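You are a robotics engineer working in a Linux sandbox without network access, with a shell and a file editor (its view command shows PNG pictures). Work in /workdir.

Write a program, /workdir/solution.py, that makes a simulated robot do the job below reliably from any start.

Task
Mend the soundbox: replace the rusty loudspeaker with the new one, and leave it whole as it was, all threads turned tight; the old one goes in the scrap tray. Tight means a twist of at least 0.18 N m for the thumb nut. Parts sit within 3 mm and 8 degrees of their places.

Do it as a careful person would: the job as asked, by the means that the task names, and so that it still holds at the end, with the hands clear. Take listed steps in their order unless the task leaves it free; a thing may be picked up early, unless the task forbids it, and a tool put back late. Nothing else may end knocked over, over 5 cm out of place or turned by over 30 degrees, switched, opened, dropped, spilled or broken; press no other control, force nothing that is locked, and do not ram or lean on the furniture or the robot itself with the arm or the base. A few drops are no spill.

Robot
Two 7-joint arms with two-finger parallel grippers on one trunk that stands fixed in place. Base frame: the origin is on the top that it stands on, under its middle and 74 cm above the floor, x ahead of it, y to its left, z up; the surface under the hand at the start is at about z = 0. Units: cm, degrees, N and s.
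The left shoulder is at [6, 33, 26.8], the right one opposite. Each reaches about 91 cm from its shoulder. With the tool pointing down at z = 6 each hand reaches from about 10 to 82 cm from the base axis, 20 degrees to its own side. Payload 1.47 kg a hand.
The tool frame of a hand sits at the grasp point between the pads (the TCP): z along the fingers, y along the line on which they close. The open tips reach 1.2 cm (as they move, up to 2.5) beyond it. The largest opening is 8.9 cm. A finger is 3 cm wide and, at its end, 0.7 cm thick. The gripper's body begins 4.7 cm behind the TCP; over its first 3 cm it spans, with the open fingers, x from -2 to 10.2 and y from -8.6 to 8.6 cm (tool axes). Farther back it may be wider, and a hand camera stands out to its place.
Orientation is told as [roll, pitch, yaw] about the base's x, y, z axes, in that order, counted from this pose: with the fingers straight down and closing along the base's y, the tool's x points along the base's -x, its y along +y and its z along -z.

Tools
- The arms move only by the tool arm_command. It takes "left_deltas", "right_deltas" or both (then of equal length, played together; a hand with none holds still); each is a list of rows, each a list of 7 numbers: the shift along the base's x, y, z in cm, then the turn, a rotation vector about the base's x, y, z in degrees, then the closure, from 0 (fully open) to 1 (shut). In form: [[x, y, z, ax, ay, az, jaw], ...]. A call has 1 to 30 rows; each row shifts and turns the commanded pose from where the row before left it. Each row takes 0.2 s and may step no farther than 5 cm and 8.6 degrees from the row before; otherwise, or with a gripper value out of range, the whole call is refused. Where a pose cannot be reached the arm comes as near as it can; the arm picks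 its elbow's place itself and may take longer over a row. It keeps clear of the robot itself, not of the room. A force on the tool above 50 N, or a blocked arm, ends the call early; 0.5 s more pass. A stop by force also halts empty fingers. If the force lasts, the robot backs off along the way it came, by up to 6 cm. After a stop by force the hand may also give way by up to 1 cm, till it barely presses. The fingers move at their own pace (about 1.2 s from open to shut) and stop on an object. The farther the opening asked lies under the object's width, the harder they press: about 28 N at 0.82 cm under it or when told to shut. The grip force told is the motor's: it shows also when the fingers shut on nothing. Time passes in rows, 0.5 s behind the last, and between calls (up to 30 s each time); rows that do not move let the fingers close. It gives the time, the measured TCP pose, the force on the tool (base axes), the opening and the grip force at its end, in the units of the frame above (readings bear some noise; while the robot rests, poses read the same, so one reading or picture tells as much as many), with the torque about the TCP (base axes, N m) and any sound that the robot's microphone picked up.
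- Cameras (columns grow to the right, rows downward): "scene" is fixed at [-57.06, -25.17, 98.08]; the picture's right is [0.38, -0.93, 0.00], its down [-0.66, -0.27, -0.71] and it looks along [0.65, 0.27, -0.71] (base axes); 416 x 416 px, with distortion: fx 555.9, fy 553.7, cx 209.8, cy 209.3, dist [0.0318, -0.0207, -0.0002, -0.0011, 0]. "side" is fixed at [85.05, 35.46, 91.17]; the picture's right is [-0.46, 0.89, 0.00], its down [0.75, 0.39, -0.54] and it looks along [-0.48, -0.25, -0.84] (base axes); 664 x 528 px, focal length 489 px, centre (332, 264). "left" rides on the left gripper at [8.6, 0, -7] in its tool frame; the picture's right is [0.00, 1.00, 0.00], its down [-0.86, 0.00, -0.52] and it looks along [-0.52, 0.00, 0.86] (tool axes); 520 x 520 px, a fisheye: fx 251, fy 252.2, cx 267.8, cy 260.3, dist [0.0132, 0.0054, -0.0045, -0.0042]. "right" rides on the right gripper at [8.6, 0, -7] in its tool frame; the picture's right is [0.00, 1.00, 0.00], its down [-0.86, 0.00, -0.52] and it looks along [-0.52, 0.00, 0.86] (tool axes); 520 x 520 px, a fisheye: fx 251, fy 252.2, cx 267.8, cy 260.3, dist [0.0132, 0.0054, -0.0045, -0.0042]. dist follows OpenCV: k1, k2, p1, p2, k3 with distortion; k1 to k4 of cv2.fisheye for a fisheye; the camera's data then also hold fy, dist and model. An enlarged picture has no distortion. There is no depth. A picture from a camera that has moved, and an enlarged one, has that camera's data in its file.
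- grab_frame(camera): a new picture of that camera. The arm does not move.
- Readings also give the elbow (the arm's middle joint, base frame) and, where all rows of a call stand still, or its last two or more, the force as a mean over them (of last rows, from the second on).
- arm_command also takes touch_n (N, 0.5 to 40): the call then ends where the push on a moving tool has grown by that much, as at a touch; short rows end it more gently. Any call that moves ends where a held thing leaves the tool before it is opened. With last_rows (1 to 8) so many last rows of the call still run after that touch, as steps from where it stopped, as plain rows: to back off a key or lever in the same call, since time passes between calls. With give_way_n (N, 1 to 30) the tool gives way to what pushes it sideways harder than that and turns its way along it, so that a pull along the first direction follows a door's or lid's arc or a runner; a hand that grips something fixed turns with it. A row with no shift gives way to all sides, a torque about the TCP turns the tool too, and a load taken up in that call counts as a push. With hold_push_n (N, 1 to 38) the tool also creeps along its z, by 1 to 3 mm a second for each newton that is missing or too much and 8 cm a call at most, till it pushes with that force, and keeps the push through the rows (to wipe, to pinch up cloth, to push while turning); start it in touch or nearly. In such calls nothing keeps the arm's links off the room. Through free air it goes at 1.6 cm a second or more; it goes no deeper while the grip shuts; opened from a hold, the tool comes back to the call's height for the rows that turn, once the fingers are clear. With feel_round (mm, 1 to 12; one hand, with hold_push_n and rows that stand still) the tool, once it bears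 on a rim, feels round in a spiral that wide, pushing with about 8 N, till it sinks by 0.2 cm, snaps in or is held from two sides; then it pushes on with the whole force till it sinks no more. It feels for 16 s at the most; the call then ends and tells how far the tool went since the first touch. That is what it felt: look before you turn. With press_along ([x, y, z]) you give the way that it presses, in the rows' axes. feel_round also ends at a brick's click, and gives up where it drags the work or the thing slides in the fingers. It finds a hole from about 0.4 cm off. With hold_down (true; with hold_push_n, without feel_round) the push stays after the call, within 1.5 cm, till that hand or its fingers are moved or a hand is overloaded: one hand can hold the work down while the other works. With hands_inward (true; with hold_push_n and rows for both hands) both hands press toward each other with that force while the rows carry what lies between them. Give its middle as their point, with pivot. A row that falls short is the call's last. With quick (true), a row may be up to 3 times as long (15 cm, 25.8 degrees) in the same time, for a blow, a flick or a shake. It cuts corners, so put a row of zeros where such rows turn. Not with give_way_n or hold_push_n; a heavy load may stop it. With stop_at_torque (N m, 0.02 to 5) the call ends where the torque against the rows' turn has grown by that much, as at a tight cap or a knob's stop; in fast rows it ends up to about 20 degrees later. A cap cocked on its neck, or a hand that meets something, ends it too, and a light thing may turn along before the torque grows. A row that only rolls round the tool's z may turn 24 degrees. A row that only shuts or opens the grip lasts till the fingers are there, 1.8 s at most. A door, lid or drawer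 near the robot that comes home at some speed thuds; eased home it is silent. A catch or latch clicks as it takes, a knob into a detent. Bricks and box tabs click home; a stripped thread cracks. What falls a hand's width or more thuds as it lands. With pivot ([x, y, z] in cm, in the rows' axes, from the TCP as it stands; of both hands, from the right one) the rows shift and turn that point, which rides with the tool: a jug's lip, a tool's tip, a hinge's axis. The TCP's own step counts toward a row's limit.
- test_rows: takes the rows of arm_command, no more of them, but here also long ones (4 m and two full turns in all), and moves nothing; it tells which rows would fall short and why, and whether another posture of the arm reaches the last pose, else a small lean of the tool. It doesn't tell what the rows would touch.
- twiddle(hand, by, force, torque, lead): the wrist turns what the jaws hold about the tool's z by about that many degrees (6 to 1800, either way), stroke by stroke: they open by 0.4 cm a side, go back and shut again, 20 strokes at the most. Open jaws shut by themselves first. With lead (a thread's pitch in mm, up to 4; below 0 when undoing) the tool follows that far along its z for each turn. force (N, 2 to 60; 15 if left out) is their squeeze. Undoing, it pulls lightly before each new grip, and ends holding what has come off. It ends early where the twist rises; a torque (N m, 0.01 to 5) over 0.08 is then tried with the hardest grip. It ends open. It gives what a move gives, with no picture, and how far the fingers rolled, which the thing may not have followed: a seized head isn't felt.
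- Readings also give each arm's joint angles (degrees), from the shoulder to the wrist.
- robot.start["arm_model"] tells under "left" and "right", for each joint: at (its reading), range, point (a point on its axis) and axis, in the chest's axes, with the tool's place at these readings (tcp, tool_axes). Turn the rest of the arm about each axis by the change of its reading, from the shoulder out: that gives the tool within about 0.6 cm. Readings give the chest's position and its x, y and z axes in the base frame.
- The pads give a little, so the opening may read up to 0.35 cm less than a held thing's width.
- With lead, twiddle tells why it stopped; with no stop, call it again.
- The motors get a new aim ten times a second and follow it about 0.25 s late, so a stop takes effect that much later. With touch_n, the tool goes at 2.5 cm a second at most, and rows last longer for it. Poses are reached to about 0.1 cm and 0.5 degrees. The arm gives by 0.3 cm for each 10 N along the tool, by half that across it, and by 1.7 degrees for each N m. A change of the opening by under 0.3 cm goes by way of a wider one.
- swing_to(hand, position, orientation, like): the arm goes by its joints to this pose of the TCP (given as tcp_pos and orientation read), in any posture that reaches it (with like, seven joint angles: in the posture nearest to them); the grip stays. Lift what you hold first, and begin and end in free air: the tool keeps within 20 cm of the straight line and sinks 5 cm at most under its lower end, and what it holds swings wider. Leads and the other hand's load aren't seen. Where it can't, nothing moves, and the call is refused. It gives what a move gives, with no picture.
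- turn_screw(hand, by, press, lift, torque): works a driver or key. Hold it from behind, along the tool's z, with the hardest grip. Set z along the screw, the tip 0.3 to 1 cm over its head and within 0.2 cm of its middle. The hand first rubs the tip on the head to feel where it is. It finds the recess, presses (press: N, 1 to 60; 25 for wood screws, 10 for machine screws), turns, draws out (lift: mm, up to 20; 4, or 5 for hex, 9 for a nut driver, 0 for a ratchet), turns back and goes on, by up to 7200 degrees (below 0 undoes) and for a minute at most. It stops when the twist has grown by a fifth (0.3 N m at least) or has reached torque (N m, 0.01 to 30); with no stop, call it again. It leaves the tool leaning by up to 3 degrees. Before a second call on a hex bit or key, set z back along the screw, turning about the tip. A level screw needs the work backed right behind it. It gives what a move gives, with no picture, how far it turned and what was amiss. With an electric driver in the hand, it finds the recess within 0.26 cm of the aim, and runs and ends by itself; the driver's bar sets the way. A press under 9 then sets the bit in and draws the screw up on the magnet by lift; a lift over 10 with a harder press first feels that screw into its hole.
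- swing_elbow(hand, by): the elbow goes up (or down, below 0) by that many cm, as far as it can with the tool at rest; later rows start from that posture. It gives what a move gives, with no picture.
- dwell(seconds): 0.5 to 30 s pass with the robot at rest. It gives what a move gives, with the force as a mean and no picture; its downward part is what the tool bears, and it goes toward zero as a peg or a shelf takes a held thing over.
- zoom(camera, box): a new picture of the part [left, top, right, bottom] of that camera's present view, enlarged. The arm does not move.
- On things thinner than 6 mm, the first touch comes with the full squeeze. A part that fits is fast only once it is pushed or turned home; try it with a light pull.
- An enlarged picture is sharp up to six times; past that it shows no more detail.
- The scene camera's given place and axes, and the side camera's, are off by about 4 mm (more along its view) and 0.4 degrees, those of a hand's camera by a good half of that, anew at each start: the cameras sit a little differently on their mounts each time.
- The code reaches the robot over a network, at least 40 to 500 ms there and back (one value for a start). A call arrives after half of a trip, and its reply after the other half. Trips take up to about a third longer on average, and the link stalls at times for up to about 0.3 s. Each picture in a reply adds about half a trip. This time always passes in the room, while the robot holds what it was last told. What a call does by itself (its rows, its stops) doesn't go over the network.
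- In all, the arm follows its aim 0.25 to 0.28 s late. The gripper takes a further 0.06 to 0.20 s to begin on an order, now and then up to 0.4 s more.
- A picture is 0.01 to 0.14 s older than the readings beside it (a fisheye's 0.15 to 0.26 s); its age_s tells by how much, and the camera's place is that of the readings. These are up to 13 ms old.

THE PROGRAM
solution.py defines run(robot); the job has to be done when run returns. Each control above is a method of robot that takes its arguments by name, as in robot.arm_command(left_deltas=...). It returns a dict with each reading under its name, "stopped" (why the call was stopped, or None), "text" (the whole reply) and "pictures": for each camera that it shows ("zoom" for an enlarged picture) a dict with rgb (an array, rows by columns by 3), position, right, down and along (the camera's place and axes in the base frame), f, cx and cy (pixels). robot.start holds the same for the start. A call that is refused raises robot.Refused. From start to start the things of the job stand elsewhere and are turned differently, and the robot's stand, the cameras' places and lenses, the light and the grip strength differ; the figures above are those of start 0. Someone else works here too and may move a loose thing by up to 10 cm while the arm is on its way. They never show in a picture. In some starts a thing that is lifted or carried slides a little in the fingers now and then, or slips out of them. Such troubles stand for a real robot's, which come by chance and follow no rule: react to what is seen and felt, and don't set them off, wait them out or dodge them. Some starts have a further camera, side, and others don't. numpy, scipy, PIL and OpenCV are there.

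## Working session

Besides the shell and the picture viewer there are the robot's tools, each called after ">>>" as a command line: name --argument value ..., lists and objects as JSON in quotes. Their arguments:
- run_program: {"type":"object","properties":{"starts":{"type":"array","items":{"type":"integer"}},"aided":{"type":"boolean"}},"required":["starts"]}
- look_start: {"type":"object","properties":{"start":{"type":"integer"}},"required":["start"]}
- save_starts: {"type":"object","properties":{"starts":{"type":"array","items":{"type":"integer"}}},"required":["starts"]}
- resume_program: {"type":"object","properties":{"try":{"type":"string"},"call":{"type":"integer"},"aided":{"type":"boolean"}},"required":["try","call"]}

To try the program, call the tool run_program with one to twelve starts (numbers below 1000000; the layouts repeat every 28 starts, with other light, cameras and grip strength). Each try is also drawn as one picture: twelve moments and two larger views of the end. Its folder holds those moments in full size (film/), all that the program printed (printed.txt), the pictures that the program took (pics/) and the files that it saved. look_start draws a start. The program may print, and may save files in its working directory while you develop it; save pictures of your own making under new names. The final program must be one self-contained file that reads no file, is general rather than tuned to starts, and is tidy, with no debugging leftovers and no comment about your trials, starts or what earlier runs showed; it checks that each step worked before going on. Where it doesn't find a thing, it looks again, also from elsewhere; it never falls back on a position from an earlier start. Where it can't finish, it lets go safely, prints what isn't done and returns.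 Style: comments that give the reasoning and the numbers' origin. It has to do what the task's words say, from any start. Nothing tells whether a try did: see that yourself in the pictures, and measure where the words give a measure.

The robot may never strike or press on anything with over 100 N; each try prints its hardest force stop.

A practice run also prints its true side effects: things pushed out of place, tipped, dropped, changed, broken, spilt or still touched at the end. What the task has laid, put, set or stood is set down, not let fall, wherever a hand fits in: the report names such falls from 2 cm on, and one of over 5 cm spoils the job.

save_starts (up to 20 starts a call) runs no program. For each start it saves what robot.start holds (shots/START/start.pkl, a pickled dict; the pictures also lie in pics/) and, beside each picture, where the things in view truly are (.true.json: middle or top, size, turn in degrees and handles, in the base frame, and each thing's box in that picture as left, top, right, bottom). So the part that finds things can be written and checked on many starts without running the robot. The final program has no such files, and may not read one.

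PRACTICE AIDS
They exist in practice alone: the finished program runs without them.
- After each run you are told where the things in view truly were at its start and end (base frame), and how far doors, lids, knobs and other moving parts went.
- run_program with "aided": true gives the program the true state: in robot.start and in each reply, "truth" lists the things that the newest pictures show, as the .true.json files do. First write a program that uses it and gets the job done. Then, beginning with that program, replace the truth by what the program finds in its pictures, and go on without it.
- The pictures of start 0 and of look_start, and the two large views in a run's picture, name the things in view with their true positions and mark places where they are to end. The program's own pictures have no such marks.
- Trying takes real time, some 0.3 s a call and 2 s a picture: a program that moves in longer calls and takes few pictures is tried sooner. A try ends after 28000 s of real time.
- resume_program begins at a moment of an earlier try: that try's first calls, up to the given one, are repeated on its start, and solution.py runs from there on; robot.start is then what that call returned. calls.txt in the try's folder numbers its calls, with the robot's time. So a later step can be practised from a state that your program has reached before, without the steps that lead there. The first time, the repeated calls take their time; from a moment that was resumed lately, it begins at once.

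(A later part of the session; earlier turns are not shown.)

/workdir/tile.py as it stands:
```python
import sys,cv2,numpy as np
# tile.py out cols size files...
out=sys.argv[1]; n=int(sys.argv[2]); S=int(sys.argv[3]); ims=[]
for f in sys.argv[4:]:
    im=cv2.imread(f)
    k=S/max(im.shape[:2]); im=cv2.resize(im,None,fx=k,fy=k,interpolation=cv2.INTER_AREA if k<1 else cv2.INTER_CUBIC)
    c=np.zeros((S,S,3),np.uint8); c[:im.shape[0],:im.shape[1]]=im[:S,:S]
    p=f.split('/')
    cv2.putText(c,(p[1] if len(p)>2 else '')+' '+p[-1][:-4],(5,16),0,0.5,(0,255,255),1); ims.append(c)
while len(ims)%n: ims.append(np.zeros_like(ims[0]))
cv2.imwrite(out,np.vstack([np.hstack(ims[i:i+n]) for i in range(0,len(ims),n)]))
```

>>> run_program --starts '[180,188,164,165,166,167,168,169,170,171,172,173]'

```text
start 180: the program ran to its end; ended at 44 s after 32 calls; force stops 0; side effects: pressed on wally- with the arm or base; picture: runs/050_start180/film.png
truly, at the start (base frame, cm): speaker panel middle [19.3, -13.2, 4.5], turned -54.0 degrees; new loudspeaker middle [25.6, 21.3, 2.8], turned -110.0 degrees; rear cover middle [19.3, -13.2, 5.7], turned -54.0 degrees; thumb nut middle [15.8, -8.4, 8.0], turned -54.0 degrees; thumb nut middle [22.8, -17.9, 8.0], turned -54.0 degrees; pod scrap top [25.1, -47.2, 0.4], turned -109.0 degrees; leaflet middle [50.9, -8.2, 13.3], turned -95.0 degrees; scrap tray middle [25.1, -47.2, 1.5], turned -109.0 degrees; spares board middle [22.0, 16.0, 0.8], turned -117.0 degrees
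truly, at the end (base frame, cm): speaker panel middle [19.3, -13.2, 4.5], turned -54.0 degrees; new loudspeaker middle [25.6, 21.3, 2.8], turned -110.0 degrees; rear cover middle [19.3, -13.2, 5.7], turned -54.0 degrees; thumb nut middle [15.8, -8.4, 8.0], turned -54.0 degrees; thumb nut middle [22.8, -17.9, 8.0], turned -54.0 degrees; pod scrap top [25.1, -47.2, 0.4], turned -109.0 degrees; scrap tray middle [25.1, -47.2, 1.5], turned -109.0 degrees; spares board middle [22.0, 16.0, 0.8], turned -117.0 degrees
Trying to find the panel: the left arm was stopped: stopped in row 8 (left hand): the arm was blocked (forearm on something outside); the commanded pose is now the measured one.
Trying to find the panel: the left arm was stopped: stopped (left hand): the arm was blocked (forearm on something outside); the commanded pose is now the measured one.
Trying to find the panel: the left arm was stopped: stopped (left hand): the arm was blocked (forearm on something outside); the commanded pose is now the measured one.
Trying to find the panel: the left arm was stopped: stopped (left hand): the arm was blocked (forearm on something outside); the commanded pose is now the measured one.
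Trying to find the panel: the left arm was stopped: stopped (left hand): the arm was blocked (forearm on something outside); the commanded pose is now the measured one.
Trying to find the panel: the left arm was stopped: stopped (left hand): the arm was blocked (forearm on something outside); the commanded pose is now the measured one.
Trying to find the panel: the left arm was stopped: stopped (left hand): the arm was blocked (forearm on something outside); the commanded pose is now the measured one.
Trying to find the panel: the left arm was stopped: stopped (left hand): the arm was blocked (forearm on something outside); the commanded pose is now the measured one.
Trying to find the panel: the left arm was stopped: stopped (left hand): the arm was blocked (forearm on something outside); the commanded pose is now the measured one.
Trying to find the panel: the left arm was stopped: stopped (left hand): the arm was blocked (forearm on something outside); the commanded pose is now the measured one.
Trying to find the panel: the left arm was stopped: stopped (left hand): the arm was blocked (forearm on something outside); the commanded pose is now the measured one.
Trying to find the panel: the left arm was stopped: stopped (left hand): the arm was blocked (forearm on something outside); the commanded pose is now the measured one.
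Not done: find the panel; take off the thumb nut; take off the thumb nut; take off the rear cover; take off the clamp strap; scrap the rusty loudspeaker; fit the new loudspeaker; fit the clamp strap; fit the rear cover; fit the thumb nut; fit the thumb nut.

start 188: the program ran to its end; ended at 2342 s after 894 calls; force stops 0; side effects: none; picture: runs/050_start188/film.png
truly, at the start (base frame, cm): speaker panel middle [15.4, -11.9, 4.5], turned -94.0 degrees; new loudspeaker middle [15.7, 19.6, 2.5], turned -169.0 degrees; rear cover middle [15.4, -11.9, 5.7], turned -94.0 degrees; thumb nut middle [15.8, -6.0, 8.0], turned -94.0 degrees; thumb nut middle [15.0, -17.8, 8.0], turned -94.0 degrees; pod scrap top [22.0, -47.4, 0.4], turned -60.0 degrees; leaflet middle [39.5, -3.7, 13.3], turned -84.0 degrees; scrap tray middle [22.0, -47.4, 1.5], turned -60.0 degrees
truly, at the end (base frame, cm): speaker panel middle [15.2, -12.2, 4.5], turned -95.0 degrees; new loudspeaker middle [15.3, -12.3, 4.3], turned -95.0 degrees; rear cover middle [15.2, -12.3, 5.7], turned -95.0 degrees; thumb nut middle [15.7, -6.4, 8.0], turned -101.0 degrees; thumb nut middle [14.7, -18.1, 8.0], turned 173.0 degrees; rusty loudspeaker middle [21.9, -48.3, 2.0], turned 121.0 degrees; pod scrap top [21.9, -48.2, 0.4], turned -59.0 degrees; leaflet middle [39.5, -3.7, 13.3], turned -84.0 degrees; spares board middle [11.9, 12.6, 0.8], turned -104.0 degrees; scrap tray middle [21.9, -48.2, 1.5], turned -59.0 degrees
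truly, parts that move: cooker lid turns from 0 (shut) to 95 (open) degrees: -0 at the start, -0 to -0 on the way, -0 at the end
Trying to take off the thumb nut: the right arm was stopped: stopped in row 16 (right hand): the held thing left the tool; the commanded pose is now the measured one.
Trying to take off the rear cover: the right arm was stopped: stopped in row 3 (right hand): the held thing left the tool; the commanded pose is now the measured one.
Trying to fit the thumb nut: the right arm fell short of its aim.
Trying to fit the thumb nut: the thumb nut did not come tight.
The soundbox is mended.

start 164: the program ran to its end; ended at 2124 s after 652 calls; force stops 0; side effects: none; picture: runs/050_start164/film.png
truly, at the start (base frame, cm): speaker panel middle [31.5, 9.1, 4.5], turned -108.0 degrees; new loudspeaker middle [46.8, 25.2, 1.6], turned 67.0 degrees; rear cover middle [31.5, 9.1, 5.7], turned -108.0 degrees; thumb nut middle [33.3, 14.7, 8.0], turned -108.0 degrees; thumb nut middle [29.7, 3.5, 8.0], turned -108.0 degrees; pod scrap top [8.3, -12.4, 0.4], turned -147.0 degrees; leaflet middle [49.5, -5.2, 13.3], turned -135.0 degrees; spares board middle [44.3, 41.3, 0.8], turned -129.0 degrees
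truly, at the end (base frame, cm): speaker panel middle [31.0, 9.5, 4.5], turned -109.0 degrees; new loudspeaker middle [31.1, 9.6, 4.3], turned -109.0 degrees; rear cover middle [31.0, 9.5, 5.7], turned -110.0 degrees; thumb nut middle [33.0, 15.1, 8.0], turned -12.0 degrees; thumb nut middle [29.0, 4.0, 8.0], turned 22.0 degrees; rusty loudspeaker middle [8.2, -12.5, 2.0], turned -147.0 degrees; pod scrap top [8.3, -12.4, 0.4], turned -147.0 degrees; leaflet middle [49.5, -5.2, 13.3], turned -135.0 degrees; spares board middle [44.3, 41.3, 0.8], turned -129.0 degrees
Trying to fit the thumb nut: the left arm was stopped: stopped in row 11 (left hand): the held thing left the tool; the commanded pose is now the measured one.
The soundbox is mended.

start 165: the program ran to its end; ended at 1789 s after 577 calls; force stops 0; side effects: none; picture: runs/050_start165/film.png
truly, at the start (base frame, cm): speaker panel middle [35.3, 15.6, 4.5], turned -143.0 degrees; new loudspeaker middle [54.0, 36.7, 3.2], turned 60.0 degrees; rear cover middle [35.3, 15.6, 5.7], turned -143.0 degrees; thumb nut middle [40.0, 19.1, 8.0], turned -143.0 degrees; thumb nut middle [30.5, 12.1, 8.0], turned -143.0 degrees; pod scrap top [16.0, -11.9, 0.4], turned -167.0 degrees; spares board middle [50.4, 33.8, 0.8], turned -100.0 degrees; leaflet middle [61.1, 5.2, 13.3], turned -147.0 degrees; scrap tray middle [16.0, -11.9, 1.5], turned -167.0 degrees
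truly, at the end (base frame, cm): speaker panel middle [34.8, 15.9, 4.5], turned -143.0 degrees; new loudspeaker middle [34.9, 15.9, 4.3], turned -143.0 degrees; clamp strap middle [34.7, 15.9, 6.4], turned -143.0 degrees; rear cover middle [34.7, 15.9, 5.7], turned -143.0 degrees; thumb nut middle [39.6, 19.4, 8.0], turned 130.0 degrees; thumb nut middle [30.1, 12.4, 8.0], turned 101.0 degrees; rusty loudspeaker middle [16.2, -11.9, 2.0], turned 13.0 degrees; pod scrap top [16.0, -11.9, 0.4], turned -167.0 degrees; leaflet middle [61.1, 5.2, 13.3], turned -147.0 degrees; spares board middle [50.4, 33.8, 0.8], turned -100.0 degrees; scrap tray middle [16.0, -11.9, 1.5], turned -167.0 degrees
The soundbox is mended.

start 166: the program ran to its end; ended at 1811 s after 599 calls; force stops 0; side effects: none; picture: runs/050_start166/film.png
truly, at the start (base frame, cm): speaker panel middle [30.8, 13.1, 4.5], turned -170.0 degrees; new loudspeaker middle [44.8, 42.7, 2.7], turned 146.0 degrees; rear cover middle [30.8, 13.1, 5.7], turned -170.0 degrees; thumb nut middle [36.6, 14.1, 8.0], turned -170.0 degrees; thumb nut middle [25.0, 12.1, 8.0], turned -170.0 degrees; pod scrap top [10.4, -9.7, 0.4], turned -126.0 degrees; leaflet middle [49.0, -5.6, 13.3], turned -132.0 degrees; spares board middle [41.9, 36.5, 0.8], turned -121.0 degrees; scrap tray middle [10.4, -9.7, 1.5], turned -126.0 degrees
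truly, at the end (base frame, cm): speaker panel middle [30.6, 13.4, 4.5], turned -170.0 degrees; new loudspeaker middle [30.7, 13.4, 4.3], turned -170.0 degrees; clamp strap middle [30.6, 13.4, 6.4], turned -170.0 degrees; rear cover middle [30.7, 13.4, 5.7], turned -170.0 degrees; thumb nut middle [36.4, 14.4, 8.0], turned 114.0 degrees; thumb nut middle [24.8, 12.3, 8.0], turned 124.0 degrees; rusty loudspeaker middle [10.3, -9.6, 2.0], turned 53.0 degrees; pod scrap top [10.4, -9.7, 0.4], turned -126.0 degrees; leaflet middle [49.0, -5.6, 13.3], turned -132.0 degrees; scrap tray middle [10.4, -9.7, 1.5], turned -126.0 degrees; spares board middle [41.9, 36.5, 0.8], turned -121.0 degrees
Trying to take off the thumb nut: the left arm was stopped: stopped in row 14 (left hand): the held thing left the tool; the commanded pose is now the measured one.
The soundbox is mended.

start 167: the program ran to its end; ended at 1875 s after 591 calls; force stops 0; side effects: none; picture: runs/050_start167/film.png
truly, at the start (base frame, cm): speaker panel middle [30.4, 20.7, 4.5], turned -102.0 degrees; new loudspeaker middle [56.4, 31.6, 2.6], turned 139.0 degrees; rear cover middle [30.4, 20.7, 5.7], turned -102.0 degrees; thumb nut middle [31.7, 26.4, 8.0], turned -102.0 degrees; thumb nut middle [29.2, 14.9, 8.0], turned -102.0 degrees; pod scrap top [18.8, -8.0, 0.4], turned -143.0 degrees; leaflet middle [54.1, -7.9, 13.3], turned -136.0 degrees; spares board middle [54.8, 38.8, 0.8], turned -141.0 degrees; scrap tray middle [18.8, -8.0, 1.5], turned -143.0 degrees
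truly, at the end (base frame, cm): speaker panel middle [30.2, 20.8, 4.5], turned -102.0 degrees; new loudspeaker middle [30.2, 20.7, 4.3], turned -102.0 degrees; clamp strap middle [30.2, 20.7, 6.4], turned -103.0 degrees; rear cover middle [30.1, 20.7, 5.7], turned -102.0 degrees; thumb nut middle [31.5, 26.5, 8.0], turned 50.0 degrees; thumb nut middle [29.0, 15.0, 8.0], turned 31.0 degrees; rusty loudspeaker middle [18.8, -8.0, 2.0], turned -143.0 degrees; pod scrap top [18.8, -8.0, 0.4], turned -143.0 degrees; spares board middle [54.8, 38.8, 0.8], turned -141.0 degrees; leaflet middle [54.1, -7.9, 13.3], turned -136.0 degrees
The soundbox is mended.

start 168: the program ran to its end; ended at 1529 s after 718 calls; force stops 0; side effects: none; picture: runs/050_start168/film.png
truly, at the start (base frame, cm): speaker panel middle [38.3, 12.7, 4.5], turned -103.0 degrees; new loudspeaker middle [60.2, 37.6, 2.3], turned -136.0 degrees; rear cover middle [38.3, 12.7, 5.7], turned -103.0 degrees; thumb nut middle [39.6, 18.4, 8.0], turned -103.0 degrees; thumb nut middle [36.9, 6.9, 8.0], turned -103.0 degrees; pod scrap top [13.4, -10.3, 0.4], turned -161.0 degrees; leaflet middle [60.2, -2.1, 13.3], turned -132.0 degrees; spares board middle [53.3, 40.2, 0.8], turned -147.0 degrees
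truly, at the end (base frame, cm): speaker panel middle [38.0, 12.8, 4.5], turned -103.0 degrees; new loudspeaker middle [60.2, 37.6, 2.3], turned -136.0 degrees; rear cover middle [38.0, 12.8, 5.8], turned -102.0 degrees; thumb nut middle [20.0, 12.0, 0.8], turned -165.0 degrees; thumb nut middle [20.6, 14.2, 1.2], turned 40.0 degrees; pod scrap top [13.4, -10.3, 0.4], turned -161.0 degrees; scrap tray middle [13.4, -10.3, 1.5], turned -161.0 degrees
Trying to take off the thumb nut: the left arm was stopped: stopped in row 7 (left hand): the held thing left the tool; the commanded pose is now the measured one.
Trying to take off the thumb nut: the thumb nut is nowhere to be seen.
Trying to take off the thumb nut: the thumb nut is nowhere to be seen.
Trying to take off the thumb nut: the thumb nut is nowhere to be seen.
Trying to take off the thumb nut: the thumb nut is nowhere to be seen.
Trying to take off the thumb nut: the thumb nut is nowhere to be seen.
Trying to take off the thumb nut: the thumb nut is nowhere to be seen.
Trying to take off the thumb nut: the thumb nut is nowhere to be seen.
Trying to take off the thumb nut: the thumb nut is nowhere to be seen.
Trying to take off the thumb nut: the thumb nut is nowhere to be seen.
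Trying to take off the thumb nut: the thumb nut is nowhere to be seen.
Trying to take off the thumb nut: the thumb nut is nowhere to be seen.
Not done: take off the thumb nut; take off the rear cover; take off the clamp strap; scrap the rusty loudspeaker; fit the new loudspeaker; fit the clamp strap; fit the rear cover; fit the thumb nut; fit the thumb nut.

start 169: the program ran to its end; ended at 1794 s after 579 calls; force stops 0; side effects: none; picture: runs/050_start169/film.png
truly, at the start (base frame, cm): speaker panel middle [40.1, 11.6, 4.5], turned -115.0 degrees; new loudspeaker middle [57.4, 30.5, 1.6], turned -66.0 degrees; rear cover middle [40.1, 11.6, 5.7], turned -115.0 degrees; thumb nut middle [42.5, 16.9, 8.0], turned -115.0 degrees; thumb nut middle [37.6, 6.2, 8.0], turned -115.0 degrees; pod scrap top [13.2, -10.5, 0.4], turned -160.0 degrees; spares board middle [49.4, 39.5, 0.8], turned -123.0 degrees; leaflet middle [59.7, -0.5, 13.3], turned -132.0 degrees; scrap tray middle [13.2, -10.5, 1.5], turned -160.0 degrees
truly, at the end (base frame, cm): speaker panel middle [39.8, 11.8, 4.5], turned -114.0 degrees; new loudspeaker middle [39.8, 11.8, 4.3], turned -114.0 degrees; clamp strap middle [39.7, 11.7, 6.4], turned -114.0 degrees; rear cover middle [39.7, 11.8, 5.7], turned -114.0 degrees; thumb nut middle [42.2, 17.1, 8.0], turned 171.0 degrees; thumb nut middle [37.4, 6.4, 8.0], turned 14.0 degrees; rusty loudspeaker middle [13.2, -10.5, 2.0], turned -160.0 degrees; pod scrap top [13.2, -10.5, 0.4], turned -160.0 degrees; leaflet middle [59.7, -0.5, 13.3], turned -132.0 degrees; spares board middle [49.3, 39.5, 0.8], turned -123.0 degrees
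The soundbox is mended.

start 170: the program ran to its end; ended at 1936 s after 642 calls; force stops 0; side effects: none; picture: runs/050_start170/film.png
truly, at the start (base frame, cm): speaker panel middle [40.8, 9.4, 4.5], turned -153.0 degrees; new loudspeaker middle [63.0, 29.7, 2.1], turned 165.0 degrees; rear cover middle [40.8, 9.4, 5.7], turned -153.0 degrees; thumb nut middle [46.1, 12.0, 8.0], turned -153.0 degrees; thumb nut middle [35.6, 6.7, 8.0], turned -153.0 degrees; pod scrap top [19.4, -7.0, 0.4], turned -154.0 degrees; leaflet middle [55.6, -6.1, 13.3], turned -135.0 degrees; spares board middle [54.2, 32.6, 0.8], turned -127.0 degrees; scrap tray middle [19.4, -7.0, 1.5], turned -154.0 degrees
truly, at the end (base frame, cm): speaker panel middle [40.7, 9.6, 4.5], turned -153.0 degrees; new loudspeaker middle [40.6, 9.6, 4.3], turned -153.0 degrees; rear cover middle [40.6, 9.6, 5.7], turned -153.0 degrees; thumb nut middle [45.9, 12.3, 8.0], turned 123.0 degrees; thumb nut middle [35.4, 6.9, 8.0], turned 126.0 degrees; rusty loudspeaker middle [19.3, -7.1, 2.0], turned 26.0 degrees; pod scrap top [19.4, -7.0, 0.4], turned -154.0 degrees; leaflet middle [55.6, -6.1, 13.3], turned -135.0 degrees; scrap tray middle [19.4, -7.0, 1.5], turned -154.0 degrees; spares board middle [54.2, 32.6, 0.8], turned -127.0 degrees
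Trying to fit the clamp strap: the left arm was stopped: stopped in row 3 (left hand): the held thing left the tool; the commanded pose is now the measured one.
Trying to fit the thumb nut: the left arm was stopped: stopped in row 5 (left hand): the held thing left the tool; the commanded pose is now the measured one.
The soundbox is mended.

start 171: the program ran to its end; ended at 2051 s after 579 calls; force stops 0; side effects: none; picture: runs/050_start171/film.png
truly, at the start (base frame, cm): speaker panel middle [26.2, 18.1, 4.5], turned -83.0 degrees; new loudspeaker middle [56.2, 24.2, 2.0], turned -22.0 degrees; rear cover middle [26.2, 18.1, 5.7], turned -83.0 degrees; thumb nut middle [25.5, 24.0, 8.0], turned -83.0 degrees; thumb nut middle [26.9, 12.3, 8.0], turned -83.0 degrees; pod scrap top [16.3, -9.4, 0.4], turned -145.0 degrees; leaflet middle [50.7, -9.2, 13.3], turned -131.0 degrees; spares board middle [56.3, 36.2, 0.8], turned -124.0 degrees; scrap tray middle [16.3, -9.4, 1.5], turned -145.0 degrees
truly, at the end (base frame, cm): speaker panel middle [25.8, 18.3, 4.5], turned -83.0 degrees; new loudspeaker middle [25.8, 18.3, 4.3], turned -83.0 degrees; clamp strap middle [25.9, 18.2, 6.4], turned -83.0 degrees; rear cover middle [25.8, 18.2, 5.7], turned -83.0 degrees; thumb nut middle [25.1, 24.2, 8.0], turned 95.0 degrees; thumb nut middle [26.5, 12.4, 8.0], turned 67.0 degrees; rusty loudspeaker middle [16.2, -9.5, 2.0], turned -144.0 degrees; pod scrap top [16.3, -9.4, 0.4], turned -145.0 degrees; leaflet middle [50.7, -9.2, 13.3], turned -131.0 degrees; scrap tray middle [16.3, -9.4, 1.5], turned -145.0 degrees
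The soundbox is mended.

start 172: the program ran to its end; ended at 2064 s after 624 calls; force stops 0; side effects: none; picture: runs/050_start172/film.png
truly, at the start (base frame, cm): speaker panel middle [28.7, 17.0, 4.5], turned -140.0 degrees; new loudspeaker middle [62.0, 33.8, 2.1], turned -128.0 degrees; rear cover middle [28.7, 17.0, 5.7], turned -140.0 degrees; thumb nut middle [33.2, 20.8, 8.0], turned -140.0 degrees; thumb nut middle [24.2, 13.2, 8.0], turned -140.0 degrees; pod scrap top [16.5, -5.2, 0.4], turned -133.0 degrees; leaflet middle [54.7, -8.0, 13.3], turned -134.0 degrees; spares board middle [54.6, 40.5, 0.8], turned -169.0 degrees; scrap tray middle [16.5, -5.2, 1.5], turned -133.0 degrees
truly, at the end (base frame, cm): speaker panel middle [28.3, 17.3, 4.5], turned -140.0 degrees; new loudspeaker middle [28.2, 17.3, 4.3], turned -140.0 degrees; clamp strap middle [28.3, 17.4, 6.4], turned -140.0 degrees; rear cover middle [28.3, 17.4, 5.7], turned -140.0 degrees; thumb nut middle [32.8, 21.1, 8.0], turned 126.0 degrees; thumb nut middle [23.8, 13.5, 8.0], turned 97.0 degrees; rusty loudspeaker middle [16.4, -5.3, 2.0], turned 47.0 degrees; pod scrap top [16.5, -5.2, 0.4], turned -133.0 degrees; scrap tray middle [16.5, -5.2, 1.5], turned -133.0 degrees; leaflet middle [55.3, -8.4, 13.3], turned -133.0 degrees
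Trying to take off the thumb nut: the left arm was stopped: stopped in row 8 (left hand): the held thing left the tool; the commanded pose is now the measured one.
Trying to take off the thumb nut: the left arm was stopped: stopped in row 5 (left hand): the held thing left the tool; the commanded pose is now the measured one.
The soundbox is mended.

start 173: the program ran to its end; ended at 1913 s after 618 calls; force stops 0; side effects: none; picture: runs/050_start173/film.png
truly, at the start (base frame, cm): speaker panel middle [24.7, 20.2, 4.5], turned -153.0 degrees; new loudspeaker middle [50.4, 26.2, 1.6], turned 65.0 degrees; rear cover middle [24.7, 20.2, 5.7], turned -153.0 degrees; thumb nut middle [29.9, 22.8, 8.0], turned -153.0 degrees; thumb nut middle [19.4, 17.5, 8.0], turned -153.0 degrees; pod scrap top [11.9, -9.7, 0.4], turned -134.0 degrees; leaflet middle [52.7, 2.9, 13.3], turned -129.0 degrees; spares board middle [46.1, 37.9, 0.8], turned -130.0 degrees
truly, at the end (base frame, cm): speaker panel middle [24.2, 20.8, 4.5], turned -153.0 degrees; new loudspeaker middle [24.1, 20.8, 4.3], turned -153.0 degrees; clamp strap middle [24.2, 20.8, 6.4], turned -153.0 degrees; rear cover middle [24.2, 20.8, 5.7], turned -153.0 degrees; thumb nut middle [29.5, 23.4, 8.0], turned 122.0 degrees; thumb nut middle [18.9, 18.1, 8.0], turned 106.0 degrees; rusty loudspeaker middle [11.9, -9.8, 2.0], turned 46.0 degrees; pod scrap top [11.9, -9.7, 0.4], turned -134.0 degrees; leaflet middle [52.7, 2.9, 13.3], turned -129.0 degrees; scrap tray middle [11.9, -9.7, 1.5], turned -134.0 degrees; spares board middle [46.1, 37.9, 0.8], turned -130.0 degrees
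Trying to take off the thumb nut: the left arm was stopped: stopped in row 16 (left hand): the held thing left the tool; the commanded pose is now the measured one.
The soundbox is mended.
```

```bash
cd /workdir; cut -c1-330 runs/050_start180/log.txt | head -14; cat runs/050_start180/calls.txt | head -8; python3 summ.py 050; grep -h FELT runs/050_*/log.txt
```

```text
STEP find the panel
2 l arm 3  [38.46 -6.97 38.80] [0.0, 0.0, -0.1] F [0.4, -0.7, 0.1] gap 8.88 e 0 j 4 -129  
3 l swi 0  [36.52 -4.61 38.73] [0.0, -0.1, 9.2] F [0.2, -0.7, -0.2] gap 8.88 e 0 j 3 -120  
4 r arm 3  [35.36 -53.40 39.04] [0.0, 0.0, -0.1] F [-1.1, 0.3, 0.2] gap 8.86 e 4 j 16 139  
5 r swi 0  [32.87 -51.64 38.98] [-0.2, -0.1, 25.1] F [0.2, -0.3, -0.2] gap 8.86 e 2 j 6 117  
   fit 1  panel [19.40 -13.45 -0.02] yaw 125.8 tilt 0.1 edges 0.42 col 0.86
   fit 2  panel [18.64 -12.39 -0.00] yaw 125.8 tilt 0.1 edges 0.29 col 0.86
   fit 3  new loudspeaker [25.41 21.13 1.32] yaw 70.1 tilt 10.8 edges 0.93 col 0.92
   fit 4  scrap tray [25.52 -45.63 0.04] yaw 71.0 tilt 0.0 edges 0.72 col 0.92
   fit 5  panel [19.08 -14.35 0.06] yaw 125.8 tilt 0.0 edges 0.59 col 0.86
   fit 6  panel [69.60 -49.02 0.08] yaw 89.9 tilt 0.0 edges 0.10 col 0.70
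   fit 7  panel [19.60 -15.05 0.07] yaw 125.6 tilt 0.0 edges 0.39 col 0.69
   fit 8  panel [19.60 -15.05 0.07] yaw 125.6 tilt 0.0 edges 0.37 col 0.69
   fit 9  panel [18.73 -13.36 -0.34] yaw 125.8 tilt 0.1 edges 0.45 col 0.82
1 1.7 s arm_command
2 2.7 s swing_to
3 3.9 s arm_command
4 5.2 s swing_to
5 5.3 s grab_frame
6 5.8 s zoom
7 6.4 s zoom
8 7.7 s zoom
050_start164 miss cnn jam 0 rolled [] badfits 0 j3 55 j7 151 F6 cannot 0 slides fit loudspeaker[-0.0,-0.2,0.0,0.2] fit strap[-0.1,0.1,-0.0,1.6] fit nut[0.0,-0.1,0.0,0.2] low
050_start165 miss n jam 0 rolled [] badfits 0 j3 57 j7 152 F6 cannot 0 slides low
050_start166 miss  jam 0 rolled [] badfits 0 j3 65 j7 149 F5 cannot 0 slides takenut[-0.2,0.5,0.7,0.0] fit loudspeaker[0.0,-0.2,0.4,1.3] fit strap[0.1,-0.2,-0.3,-0.1] low
050_start167 miss cc jam 0 rolled [] badfits 0 j3 53 j7 151 F6 cannot 0 slides fit nut[-0.1,0.1,-1.0,-0.2] low 35lou:0.98/0.65
050_start168 miss  jam 0 rolled [] badfits 189 j3 110 j7 142 F6 cannot 24 slides low 54nut:0.62/0.94 82nut:0.68/0.79 93nut:0.56/0.89
050_start169 miss n jam 0 rolled [] badfits 0 j3 41 j7 165 F8 cannot 0 slides fit nut[0.1,-0.1,-0.3,-1.2] low
050_start170 miss s jam 0 rolled [] badfits 0 j3 37 j7 165 F6 cannot 0 slides takestrap[-0.1,0.1,-0.7,0.1] scraloudspeaker[-0.0,-0.2,-0.4,-0.0] fit strap[0.1,-0.1,-0.8,0.2] fit nut[-0.0,-0.1,1.0,-1.1] low
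050_start171 miss n jam 0 rolled [] badfits 0 j3 37 j7 143 F5 cannot 0 slides low 35lou:0.92/0.65
050_start172 miss  jam 0 rolled [] badfits 0 j3 44 j7 143 F11 cannot 0 slides fit loudspeaker[0.0,-0.3,-0.0,0.1] fit loudspeaker[0.1,-0.2,0.3,0.2] low
050_start173 miss n jam 0 rolled [] badfits 2 j3 73 j7 156 F9 cannot 0 slides takenut[0.1,-0.1,0.8,-0.1] takenut[-0.1,0.5,-1.0,-0.1] low 40pan:0.98/0.58 53pan:0.84/0.59
050_start180 miss  jam 0 rolled [] badfits 0 j3 16 j7 139 F1 cannot 0 slides low
050_start188 miss n jam 0 rolled [] badfits 1 j3 175 j7 167 F4 cannot 144 slides takenut[-0.2,-0.4,-1.9,-0.2] takenut[0.1,-0.1,-1.6,-0.1] takecover[0.0,-0.3,-0.0,0.1] takestrap[-0.4,0.0,-8.2,-0.2] low 14nut:0.63/0.96
   FELT [0.15 0.41] [0.14 0.41 -1.33 0.09 -0.25 -0.07]
```

View /workdir/runs/050_start180/film.png

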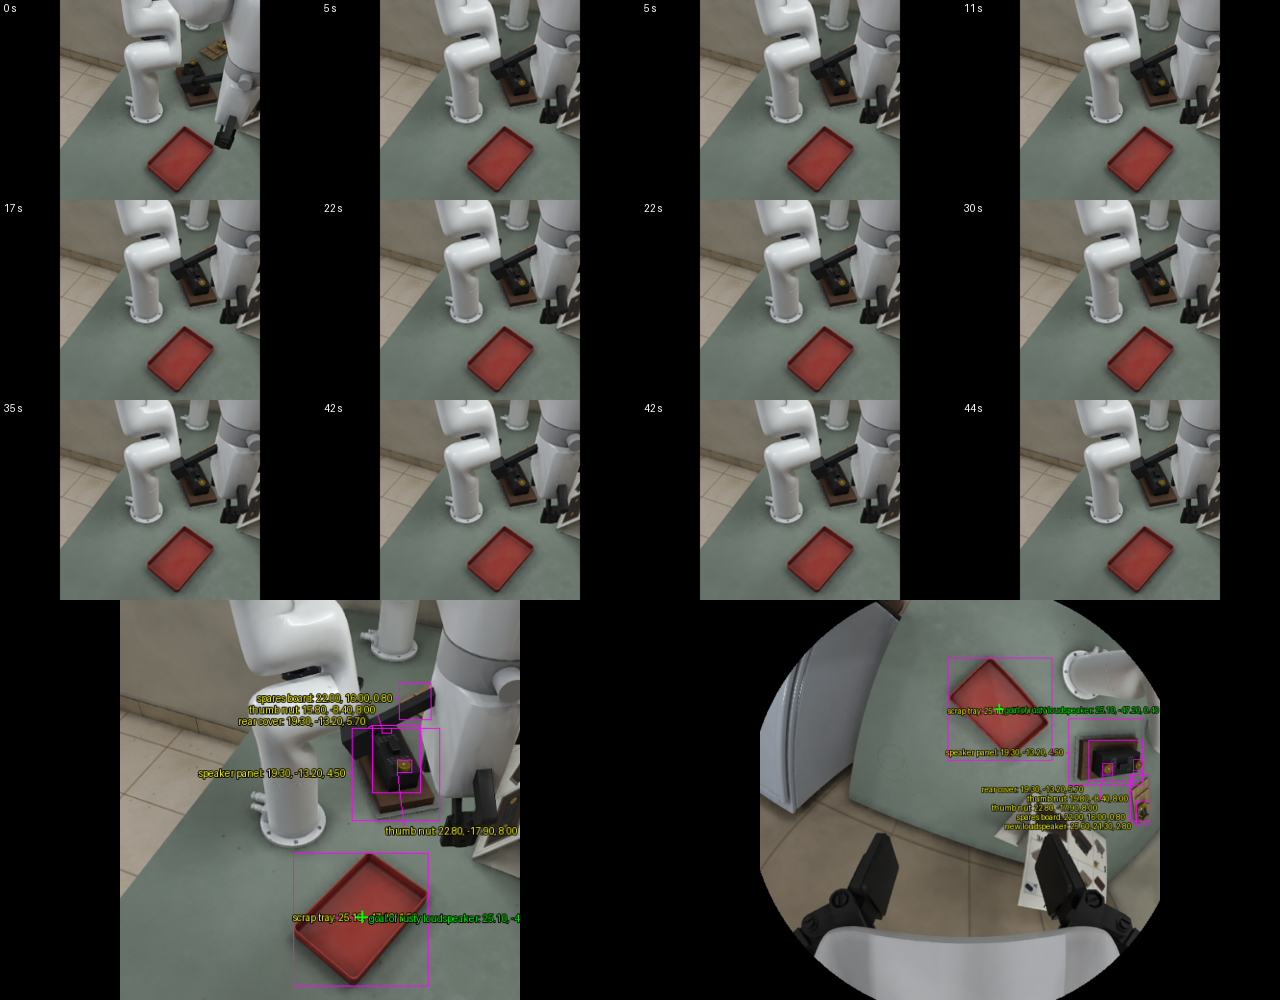

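```bash
cd /workdir && cut -c1-330 runs/050_start180/log.txt | sed -n 15,24p; ls runs/050_start180 runs/050_start180/pics; python3 tile.py v/a.jpg 4 400 runs/050_start180/fit00{1,2,5,7,8,9}.jpg $(ls runs/050_start180/pics/*_left.png | head -1) $(ls runs/050_start180/pics/*_right.png | head -1)
```

```text
   fit 10  panel [18.79 -13.37 -0.52] yaw 125.8 tilt 0.1 edges 0.51 col 0.82
17 l arm 14  [34.40 14.06 38.60] [-0.3, 0.0, 31.6] F [0.4, -0.7, -0.2] gap 8.88 e 0 j -1 -114 stopped in row 8 (left hand): the arm was blocked (forearm on something outside); the commanded pose is now th ['the left forearm leant on something, up to 36 N', 'hardest press of base, trunk or arm so far: 31 N']
SETBACK the left arm was stopped: stopped in row 8 (left hand): the arm was blocked (forearm on something outside); the commanded pose is now the measured one
18 l arm 1  [34.38 14.08 39.05] [-0.3, -0.1, 31.6] F [0.1, 0.0, -0.4] gap 8.88 e 0 j -1 -114  ['hardest press of base, trunk or arm so far: 31 N']
20 l swi 0  [33.57 14.70 39.05] [-0.1, -0.3, 31.6] F [-0.6, -0.2, 0.1] gap 8.88 e -1 j 2 -116 stopped (left hand): the arm was blocked (forearm on something outside); the commanded pose is now the measure ['the left forearm leant on something, up to 86 N', 'hardest press of base, trunk or arm so far: 71 N']
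SETBACK the left arm was stopped: stopped (left hand): the arm was blocked (forearm on something outside); the commanded pose is now the measured one
22 l swi 0  [32.06 15.71 39.06] [-0.2, -0.6, 31.5] F [0.0, 0.1, 1.3] gap 8.88 e -1 j 4 -117 stopped (left hand): the arm was blocked (forearm on something outside); the commanded pose is now the measure ['the left forearm leant on something, up to 69 N', 'hardest press of base, trunk or arm so far: 71 N']
SETBACK the left arm was stopped: stopped (left hand): the arm was blocked (forearm on something outside); the commanded pose is now the measured one
25 l swi 0  [31.56 16.79 39.12] [0.8, -1.7, 33.6] F [-0.9, 0.5, -0.3] gap 8.88 e -2 j 6 -116 stopped (left hand): the arm was blocked (forearm on something outside); the commanded pose is now the measure ['the left forearm leant on something, up to 256 N', 'hardest press of base, trunk or arm so far: 228 N']
SETBACK the left arm was stopped: stopped (left hand): the arm was blocked (forearm on something outside); the commanded pose is now the measured one
runs/050_start180:
calls.txt
film
film.png
fit001.jpg
fit001.pkl
fit002.jpg
fit002.pkl
fit003.jpg
fit003.pkl
fit004.jpg
fit004.pkl
fit005.jpg
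fit005.pkl
fit006.jpg
fit006.pkl
fit007.jpg
fit007.pkl
fit008.jpg
fit008.pkl
fit009.jpg
fit009.pkl
fit010.jpg
fit010.pkl
log.txt
pics
printed.txt
solution.py

runs/050_start180/pics:
000_left.json
000_left.png
000_right.json
000_right.png
000_scene.json
000_scene.png
000_side.json
000_side.png
006_left.json
006_left.png
007_zoom.json
007_zoom.png
008_zoom.json
008_zoom.png
009_zoom.json
009_zoom.png
010_zoom.json
010_zoom.png
011_right.json
011_right.png
012_zoom.json
012_zoom.png
013_zoom.json
013_zoom.png
014_scene.json
014_scene.png
015_zoom.json
015_zoom.png
016_zoom.json
016_zoom.png
017_side.json
017_side.png
018_zoom.json
018_zoom.png
019_zoom.json
019_zoom.png
```

View /workdir/v/a.jpg

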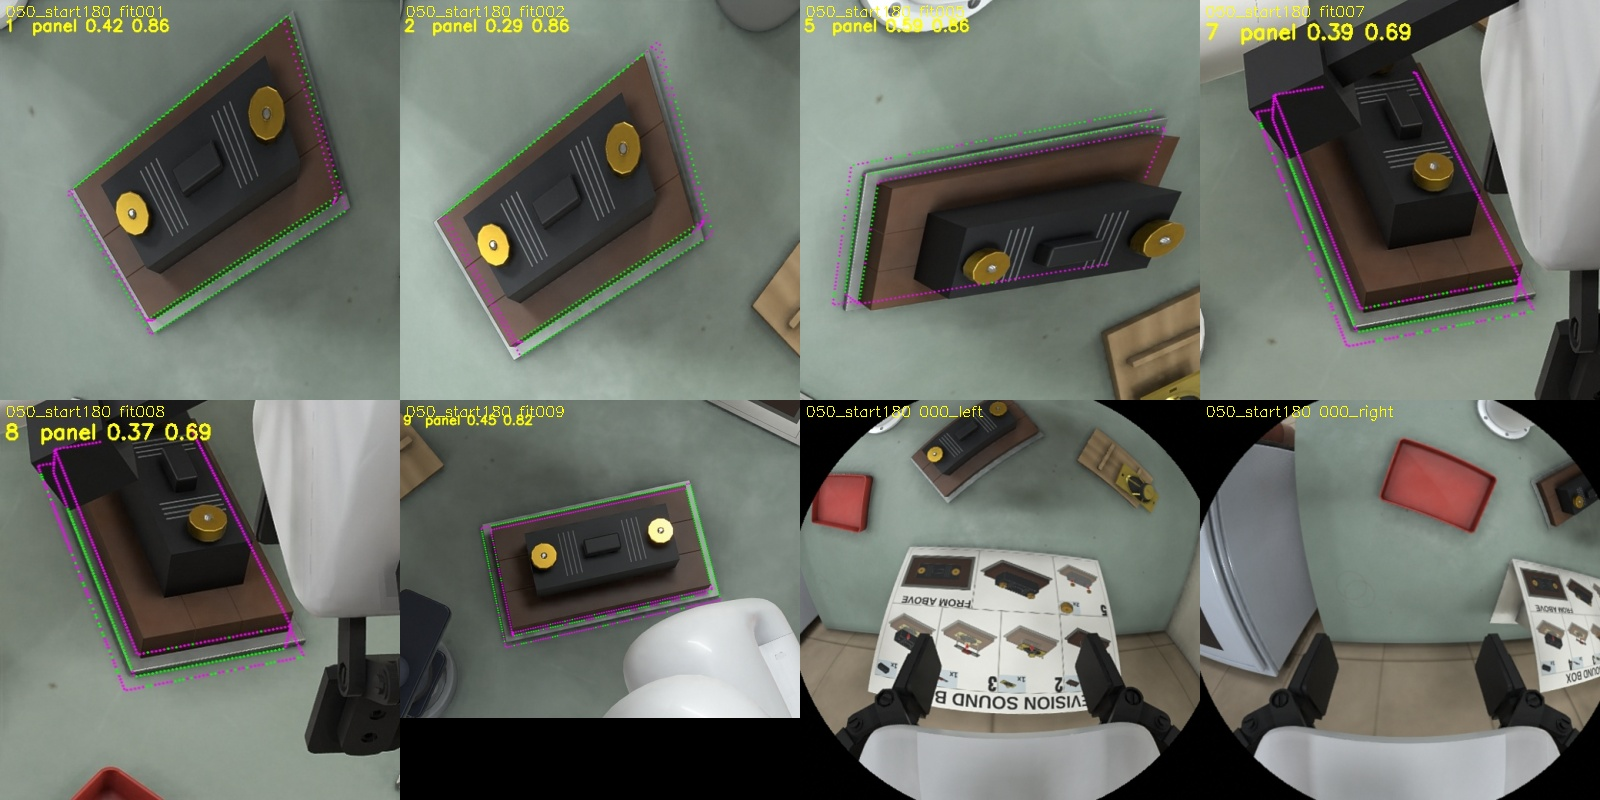

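```bash
cd /workdir && grep -n -E "STEP|SETBACK|left the tool" runs/050_start168/log.txt | cut -c1-200 | head -8; n=$(grep -n "left the tool" runs/050_start168/log.txt | head -1 | cut -d: -f1); sed -n "$((n-12)),$((n+32))p" runs/050_start168/log.txt | cut -c1-150; grep -h -o "the arm was blocked ([^)]*)" runs/*/log.txt | sort | uniq -c
```

```text
1:STEP find the panel
24:STEP take off the thumb nut
113:STEP take off the thumb nut
193:729 l arm 12  [35.16 23.13 14.34] [0.2, -0.2, -172.5] F [0.4, -0.1, -0.6] gap 0.0 e -1 j 5 24 stopped in row 7 (left hand): the held thing left the tool; the commanded pose is now the measured one
194:SETBACK the left arm was stopped: stopped in row 7 (left hand): the held thing left the tool; the commanded pose is now the measured one
220:SETBACK the thumb nut is nowhere to be seen
242:SETBACK the thumb nut is nowhere to be seen
266:SETBACK the thumb nut is nowhere to be seen
686 l arm 13  [36.68 6.98 10.58] [0.2, 0.2, 107.8] F [0.0, -0.3, 0.3] gap 3.74 e 0 j 18 -33  
694 l twi 0 {'by': -90} [36.76 7.04 10.61] [0.1, 0.2, -162.3] F [0.7, 0.1, 1.0] gap 3.74 e 0 j 20 57  ['fingers rolled: -90.0', 'strokes: 2']
697 l arm 13  [36.78 6.99 10.56] [0.2, 0.1, 107.8] F [-0.1, 0.0, -0.6] gap 3.74 e 0 j 18 -33  
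705 l twi 0 {'by': -90} [36.78 7.08 10.67] [0.2, -0.1, -162.2] F [0.2, 0.0, 0.1] gap 3.74 e 0 j 20 57  ['fingers rolled: -90.0', 'strokes: 2']
709 l arm 13  [36.77 7.12 10.64] [0.2, -0.1, 107.8] F [0.0, 0.4, -0.9] gap 3.74 e 0 j 18 -33  
717 l twi 0 {'by': -90} [36.71 7.03 10.66] [0.0, 0.1, -162.4] F [-0.4, 0.7, 0.2] gap 3.74 e 0 j 20 57  ['fingers rolled: -90.0', 'strokes: 2']
718 l arm 1  [36.71 7.03 10.65] [0.0, 0.1, -162.4] F [0.7, 0.2, 0.1] gap 2.39 e 0 j 20 57  
721 l arm 9 {'touch_n': 6} [36.69 7.09 11.23] [0.0, 0.1, -162.4] F [-1.2, -0.5, -0.3] gap 2.39 e -1 j 20 57  
722 l arm 1  [36.69 7.09 11.22] [0.0, 0.1, -162.4] F [0.4, -0.3, -1.2] gap 2.39 e -1 j 20 57  
724 l arm 2 {'touch_n': 10} [36.79 7.05 14.31] [0.0, 0.1, -162.4] F [-0.5, -0.1, -0.6] gap 2.39 e -1 j 20 56  
   fit 20 held thumb nut [36.84 7.08 11.44] yaw -170.0 tilt 0.6 edges 0.92 col 0.00
   held [-0.05 -0.01 -2.87 -0.16 0.42 -7.64]
729 l arm 12  [35.16 23.13 14.34] [0.2, -0.2, -172.5] F [0.4, -0.1, -0.6] gap 0.0 e -1 j 5 24 stopped in row 7 (left hand): the held thing left the to
SETBACK the left arm was stopped: stopped in row 7 (left hand): the held thing left the tool; the commanded pose is now the measured one
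730 l arm 1  [35.15 23.05 14.39] [0.2, -0.2, -172.5] F [-0.5, 0.7, 0.0] gap 1.6 e -1 j 5 24  
732 l arm 3  [35.05 23.05 19.45] [0.2, -0.1, -172.5] F [0.3, -0.4, -0.2] gap 1.6 e -1 j 5 24  
733 l arm 2  [35.17 23.04 19.43] [0.2, -0.2, -172.5] F [0.1, -0.7, 0.8] gap 1.6 e -1 j 5 24  
735 l arm 1  [35.16 23.04 19.42] [0.2, -0.2, -172.5] F [-1.0, -0.1, 0.0] gap 8.85 e -1 j 5 24  
   fit 21  thumb nut [16.81 50.48 0.23] yaw 0.2 tilt 11.0 edges 0.11 col 0.68
   fit 22  thumb nut [61.33 6.99 0.11] yaw 7.2 tilt 0.5 edges 0.13 col 0.59
   fit 23  thumb nut [59.93 -2.11 0.71] yaw 89.9 tilt 34.6 edges 0.20 col 0.52
   fit 24  thumb nut [19.94 27.75 0.07] yaw -0.1 tilt 10.2 edges 0.09 col 0.75
   fit 25  thumb nut [56.69 39.06 0.83] yaw -44.0 tilt 60.1 edges 0.37 col 0.42
   fit 26  thumb nut [64.83 -0.01 0.99] yaw 90.5 tilt 87.9 edges 0.30 col 0.67
750 l arm 8  [35.07 22.96 39.12] [0.2, -0.1, -172.5] F [0.6, -0.2, -0.5] gap 8.85 e -2 j 4 24  
757 l arm 29  [6.08 -2.87 39.09] [0.0, -0.1, -20.1] F [0.8, 0.8, 0.4] gap 8.85 e -2 j 10 -114  
   fit 27  thumb nut [55.30 -5.40 0.18] yaw 138.0 tilt 36.7 edges 0.30 col 0.76
   fit 28  thumb nut [50.95 -10.28 1.81] yaw -48.2 tilt 87.5 edges 0.33 col 0.76
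767 l arm 21  [40.19 44.15 39.18] [-0.2, 0.2, 88.2] F [-0.4, -1.2, 0.1] gap 8.85 e 11 j -38 -91  
774 l arm 24  [5.99 -15.09 38.86] [-0.2, 0.0, 145.0] F [-0.3, 0.8, -0.1] gap 8.85 e 1 j 59 57  
   fit 29  thumb nut [47.62 -9.36 0.79] yaw 98.9 tilt 60.0 edges 0.35 col 0.50
781 l arm 16  [44.77 4.98 39.11] [0.2, 0.0, 143.9] F [-0.3, 0.1, -0.3] gap 8.85 e 0 j 25 0  
787 l arm 16  [6.02 -2.93 38.82] [-0.1, -0.2, 34.9] F [0.4, -0.1, -0.5] gap 8.85 e -9 j 33 -70  
   fit 30  thumb nut [50.10 -9.39 -0.07] yaw -0.2 tilt 0.5 edges 0.52 col 0.94
   fit 31  thumb nut [58.45 23.55 0.00] yaw 0.0 tilt 0.0 edges 0.05 col 0.79
794 l arm 7  [20.98 -12.76 38.82] [0.1, 0.1, 53.3] F [-0.3, -0.4, 0.1] gap 8.85 e 1 j 37 -54  
   fit 32  thumb nut [56.72 -6.79 0.01] yaw 6.8 tilt 0.7 edges 0.07 col 0.89
   fit 33  thumb nut [48.26 -8.51 0.73] yaw 1.5 tilt 26.5 edges 0.21 col 0.59
802 l arm 14  [30.75 25.00 39.04] [0.0, 0.4, 51.9] F [0.5, -0.4, 0.4] gap 8.85 e 1 j -3 -108  
SETBACK the thumb nut is nowhere to be seen
803 l arm 2  [30.75 25.02 39.15] [0.0, -0.4, 51.8] F [-0.4, -0.8, 0.5] gap 8.85 e 1 j -2 -108  
804 l arm 1  [30.75 25.01 39.14] [0.0, -0.4, 51.8] F [-0.2, 0.6, 0.2] gap 8.85 e 1 j -2 -108  
   fit 34  thumb nut [51.70 -7.31 -0.17] yaw -8.7 tilt 0.7 edges 0.28 col 0.76
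   fit 35  thumb nut [46.53 -12.78 -0.08] yaw -7.4 tilt 0.4 edges 0.25 col 0.87
   fit 36  thumb nut [-4.92 28.94 0.41] yaw -0.1 tilt 10.7 edges 0.08 col 0.68
      2 the arm was blocked (arm near the robot's body)
     42 the arm was blocked (forearm on something outside)
```

```bash
cd /workdir && grep -n "fit" runs/050_start168/log.txt | sed -n 12,21p | cut -c1-140; grep -E "fit (54|82|93) " runs/050_start168/log.txt; ls runs/050_start168/pics | grep -E "left|side|scene" | grep png | head -20; cat replay.py | head -40; sed -n 1,40p dev.py
```

```text
29:   fit 12  thumb nut [39.60 18.51 7.25] yaw 92.0 tilt 0.2 edges 0.93 col 0.87
31:   fit 13  thumb nut [39.61 18.49 7.21] yaw 61.9 tilt 0.2 edges 0.91 col 0.97
101:   fit 14 held thumb nut [39.22 18.61 11.13] yaw -170.9 tilt 0.2 edges 0.92 col 0.00
106:   fit 15 held thumb nut [20.17 11.98 11.60] yaw 116.2 tilt 0.5 edges 0.92 col 0.00
112:   fit 16  thumb nut [19.98 12.07 -0.06] yaw 116.2 tilt 1.6 edges 0.93 col 0.97
116:   fit 17  panel [38.09 12.82 -0.04] yaw 77.9 tilt 0.1 edges 0.99 col 0.86
119:   fit 18  thumb nut [36.88 7.11 7.19] yaw 92.9 tilt 0.2 edges 0.92 col 0.92
121:   fit 19  thumb nut [36.89 7.13 7.21] yaw 62.8 tilt 0.9 edges 0.90 col 0.97
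191:   fit 20 held thumb nut [36.84 7.08 11.44] yaw -170.0 tilt 0.6 edges 0.92 col 0.00
199:   fit 21  thumb nut [16.81 50.48 0.23] yaw 0.2 tilt 11.0 edges 0.11 col 0.68
   fit 54  thumb nut [49.99 -9.36 0.13] yaw -0.4 tilt 10.4 edges 0.62 col 0.94
   fit 82  thumb nut [49.97 -9.40 0.12] yaw -0.3 tilt 10.5 edges 0.68 col 0.79
   fit 93  thumb nut [21.23 13.95 1.29] yaw 160.6 tilt 88.5 edges 0.56 col 0.89
000_left.png
000_scene.png
000_side.png
006_left.png
141_left.png
242_left.png
250_left.png
256_scene.png
259_side.png
265_left.png
270_left.png
273_left.png
279_left.png
283_left.png
288_left.png
295_left.png
300_scene.png
302_side.png
307_left.png
312_left.png
from dev import *
import pickle
g=lib('a','b','c'); globals().update(g)
MK={'panel':make_panel,'scrap tray':make_tray,'rear cover':make_cover,'clamp strap':make_strap,'thumb nut':make_nut,'new loudspeaker':lambda:make_speaker('new loudspeaker','brass'),'rusty loudspeaker':lambda:make_speaker('rusty loudspeaker','rust')}
def get(f):
    keep,png,name,T,gap,held,panel,built,carried=pickle.load(open(f,'rb'))
    v=View(dict(rgb=cv2.imdecode(png,1),right=[1,0,0],down=[0,1,0],along=[0,0,1],position=[0,0,0],f=1,cx=0,cy=0),keep['table_colour']); v.__dict__.update(keep)
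    if 'hand' in keep: v.screens=[(hand_shape(gap),v.hand)]
    if name=='panel': panel=T
    scr=[] if panel is None else [(MK[n](),panel@q) for n,q in built if n!=name or norm((panel@q)[:3,3]-T[:3,3])>2]+([(make_panel(),panel)] if name!='panel' else [])
    if carried and carried!=name: scr.append((MK[carried](),v.hand@held))
    return v,MK[name](),T,scr
if __name__=='__main__':
    for d in sys.argv[1:]:
        o=[]
        for f in sorted(glob.glob(f'runs/{d}/fit*.pkl')):
            v,t,T,scr=get(f)
            T2,e=best_fit(v,t,[T@pose((x,y,0)) for x,y in [(0,0),(.6,0),(-.6,0),(0,.6),(0,-.6)]],LOOSE if t.width else FLAT,scr)
            o.append(f"{f[-6:-4]}{t.name[0]}:{e:.2f},z{T2[2,3]:.1f}")
        print(d,' '.join(o))
import sys,glob,json,numpy as np,cv2
def lib(*names):
    g={'PIXEL_SHIFT':0.0}
    for f in sorted(glob.glob('/workdir/src/*.py')):
        if not names or f.split('/')[-1][0] in names: exec(compile(open(f).read(),f,'exec'),g)
    return g
def load(f):
    f=glob.glob(f)[0] if '*' in f else f
    p=json.load(open(f[:-4]+'.json')); p['rgb']=cv2.imread(f)[:,:,::-1].copy(); return p
def draw(g,view,items,k=2,crop=None,match=False):
    im=cv2.resize(view.rgb[:,:,::-1].astype('u1'),None,fx=k,fy=k,interpolation=cv2.INTER_CUBIC)
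    for it in items:
        shape,T=it[:2]; scr=[(s,t) for s,t,*_ in items if s is not shape]
        e=g['Edges'](view,shape,T,scr)
        if not len(e.points): continue
        e.match(2)
        for p,m,o in zip(e.pixels,e.matched,e.offset):
            q=(p+.5)*k-.5; cv2.circle(im,(int(q[0]*8),int(q[1]*8)),8,(0,255,0) if m and abs(o)<1.2 else (255,0,255),-1,cv2.LINE_AA,3)
    return im
def sheet(ims,cols,size=None,out='/workdir/v/a.png'):
    if size: ims=[cv2.resize(i,None,fx=size/max(i.shape[:2]),fy=size/max(i.shape[:2]),interpolation=cv2.INTER_AREA) for i in ims]
    h=max(i.shape[0] for i in ims);w=max(i.shape[1] for i in ims)
    ims=[np.pad(i,((0,h-i.shape[0]),(0,w-i.shape[1]),(0,0))) for i in ims]
    while len(ims)%cols: ims.append(np.zeros_like(ims[0]))
    cv2.imwrite(out,np.vstack([np.hstack(ims[i:i+cols]) for i in range(0,len(ims),cols)]))
```

```bash
cd /workdir && python3 tile.py v/a.jpg 4 400 runs/050_start168/pics/{250,265,273}_left.png runs/050_start168/pics/259_side.png runs/050_start168/fit0{54,82,93}.jpg runs/050_start168/pics/256_scene.png
```

```text
(no output)
```

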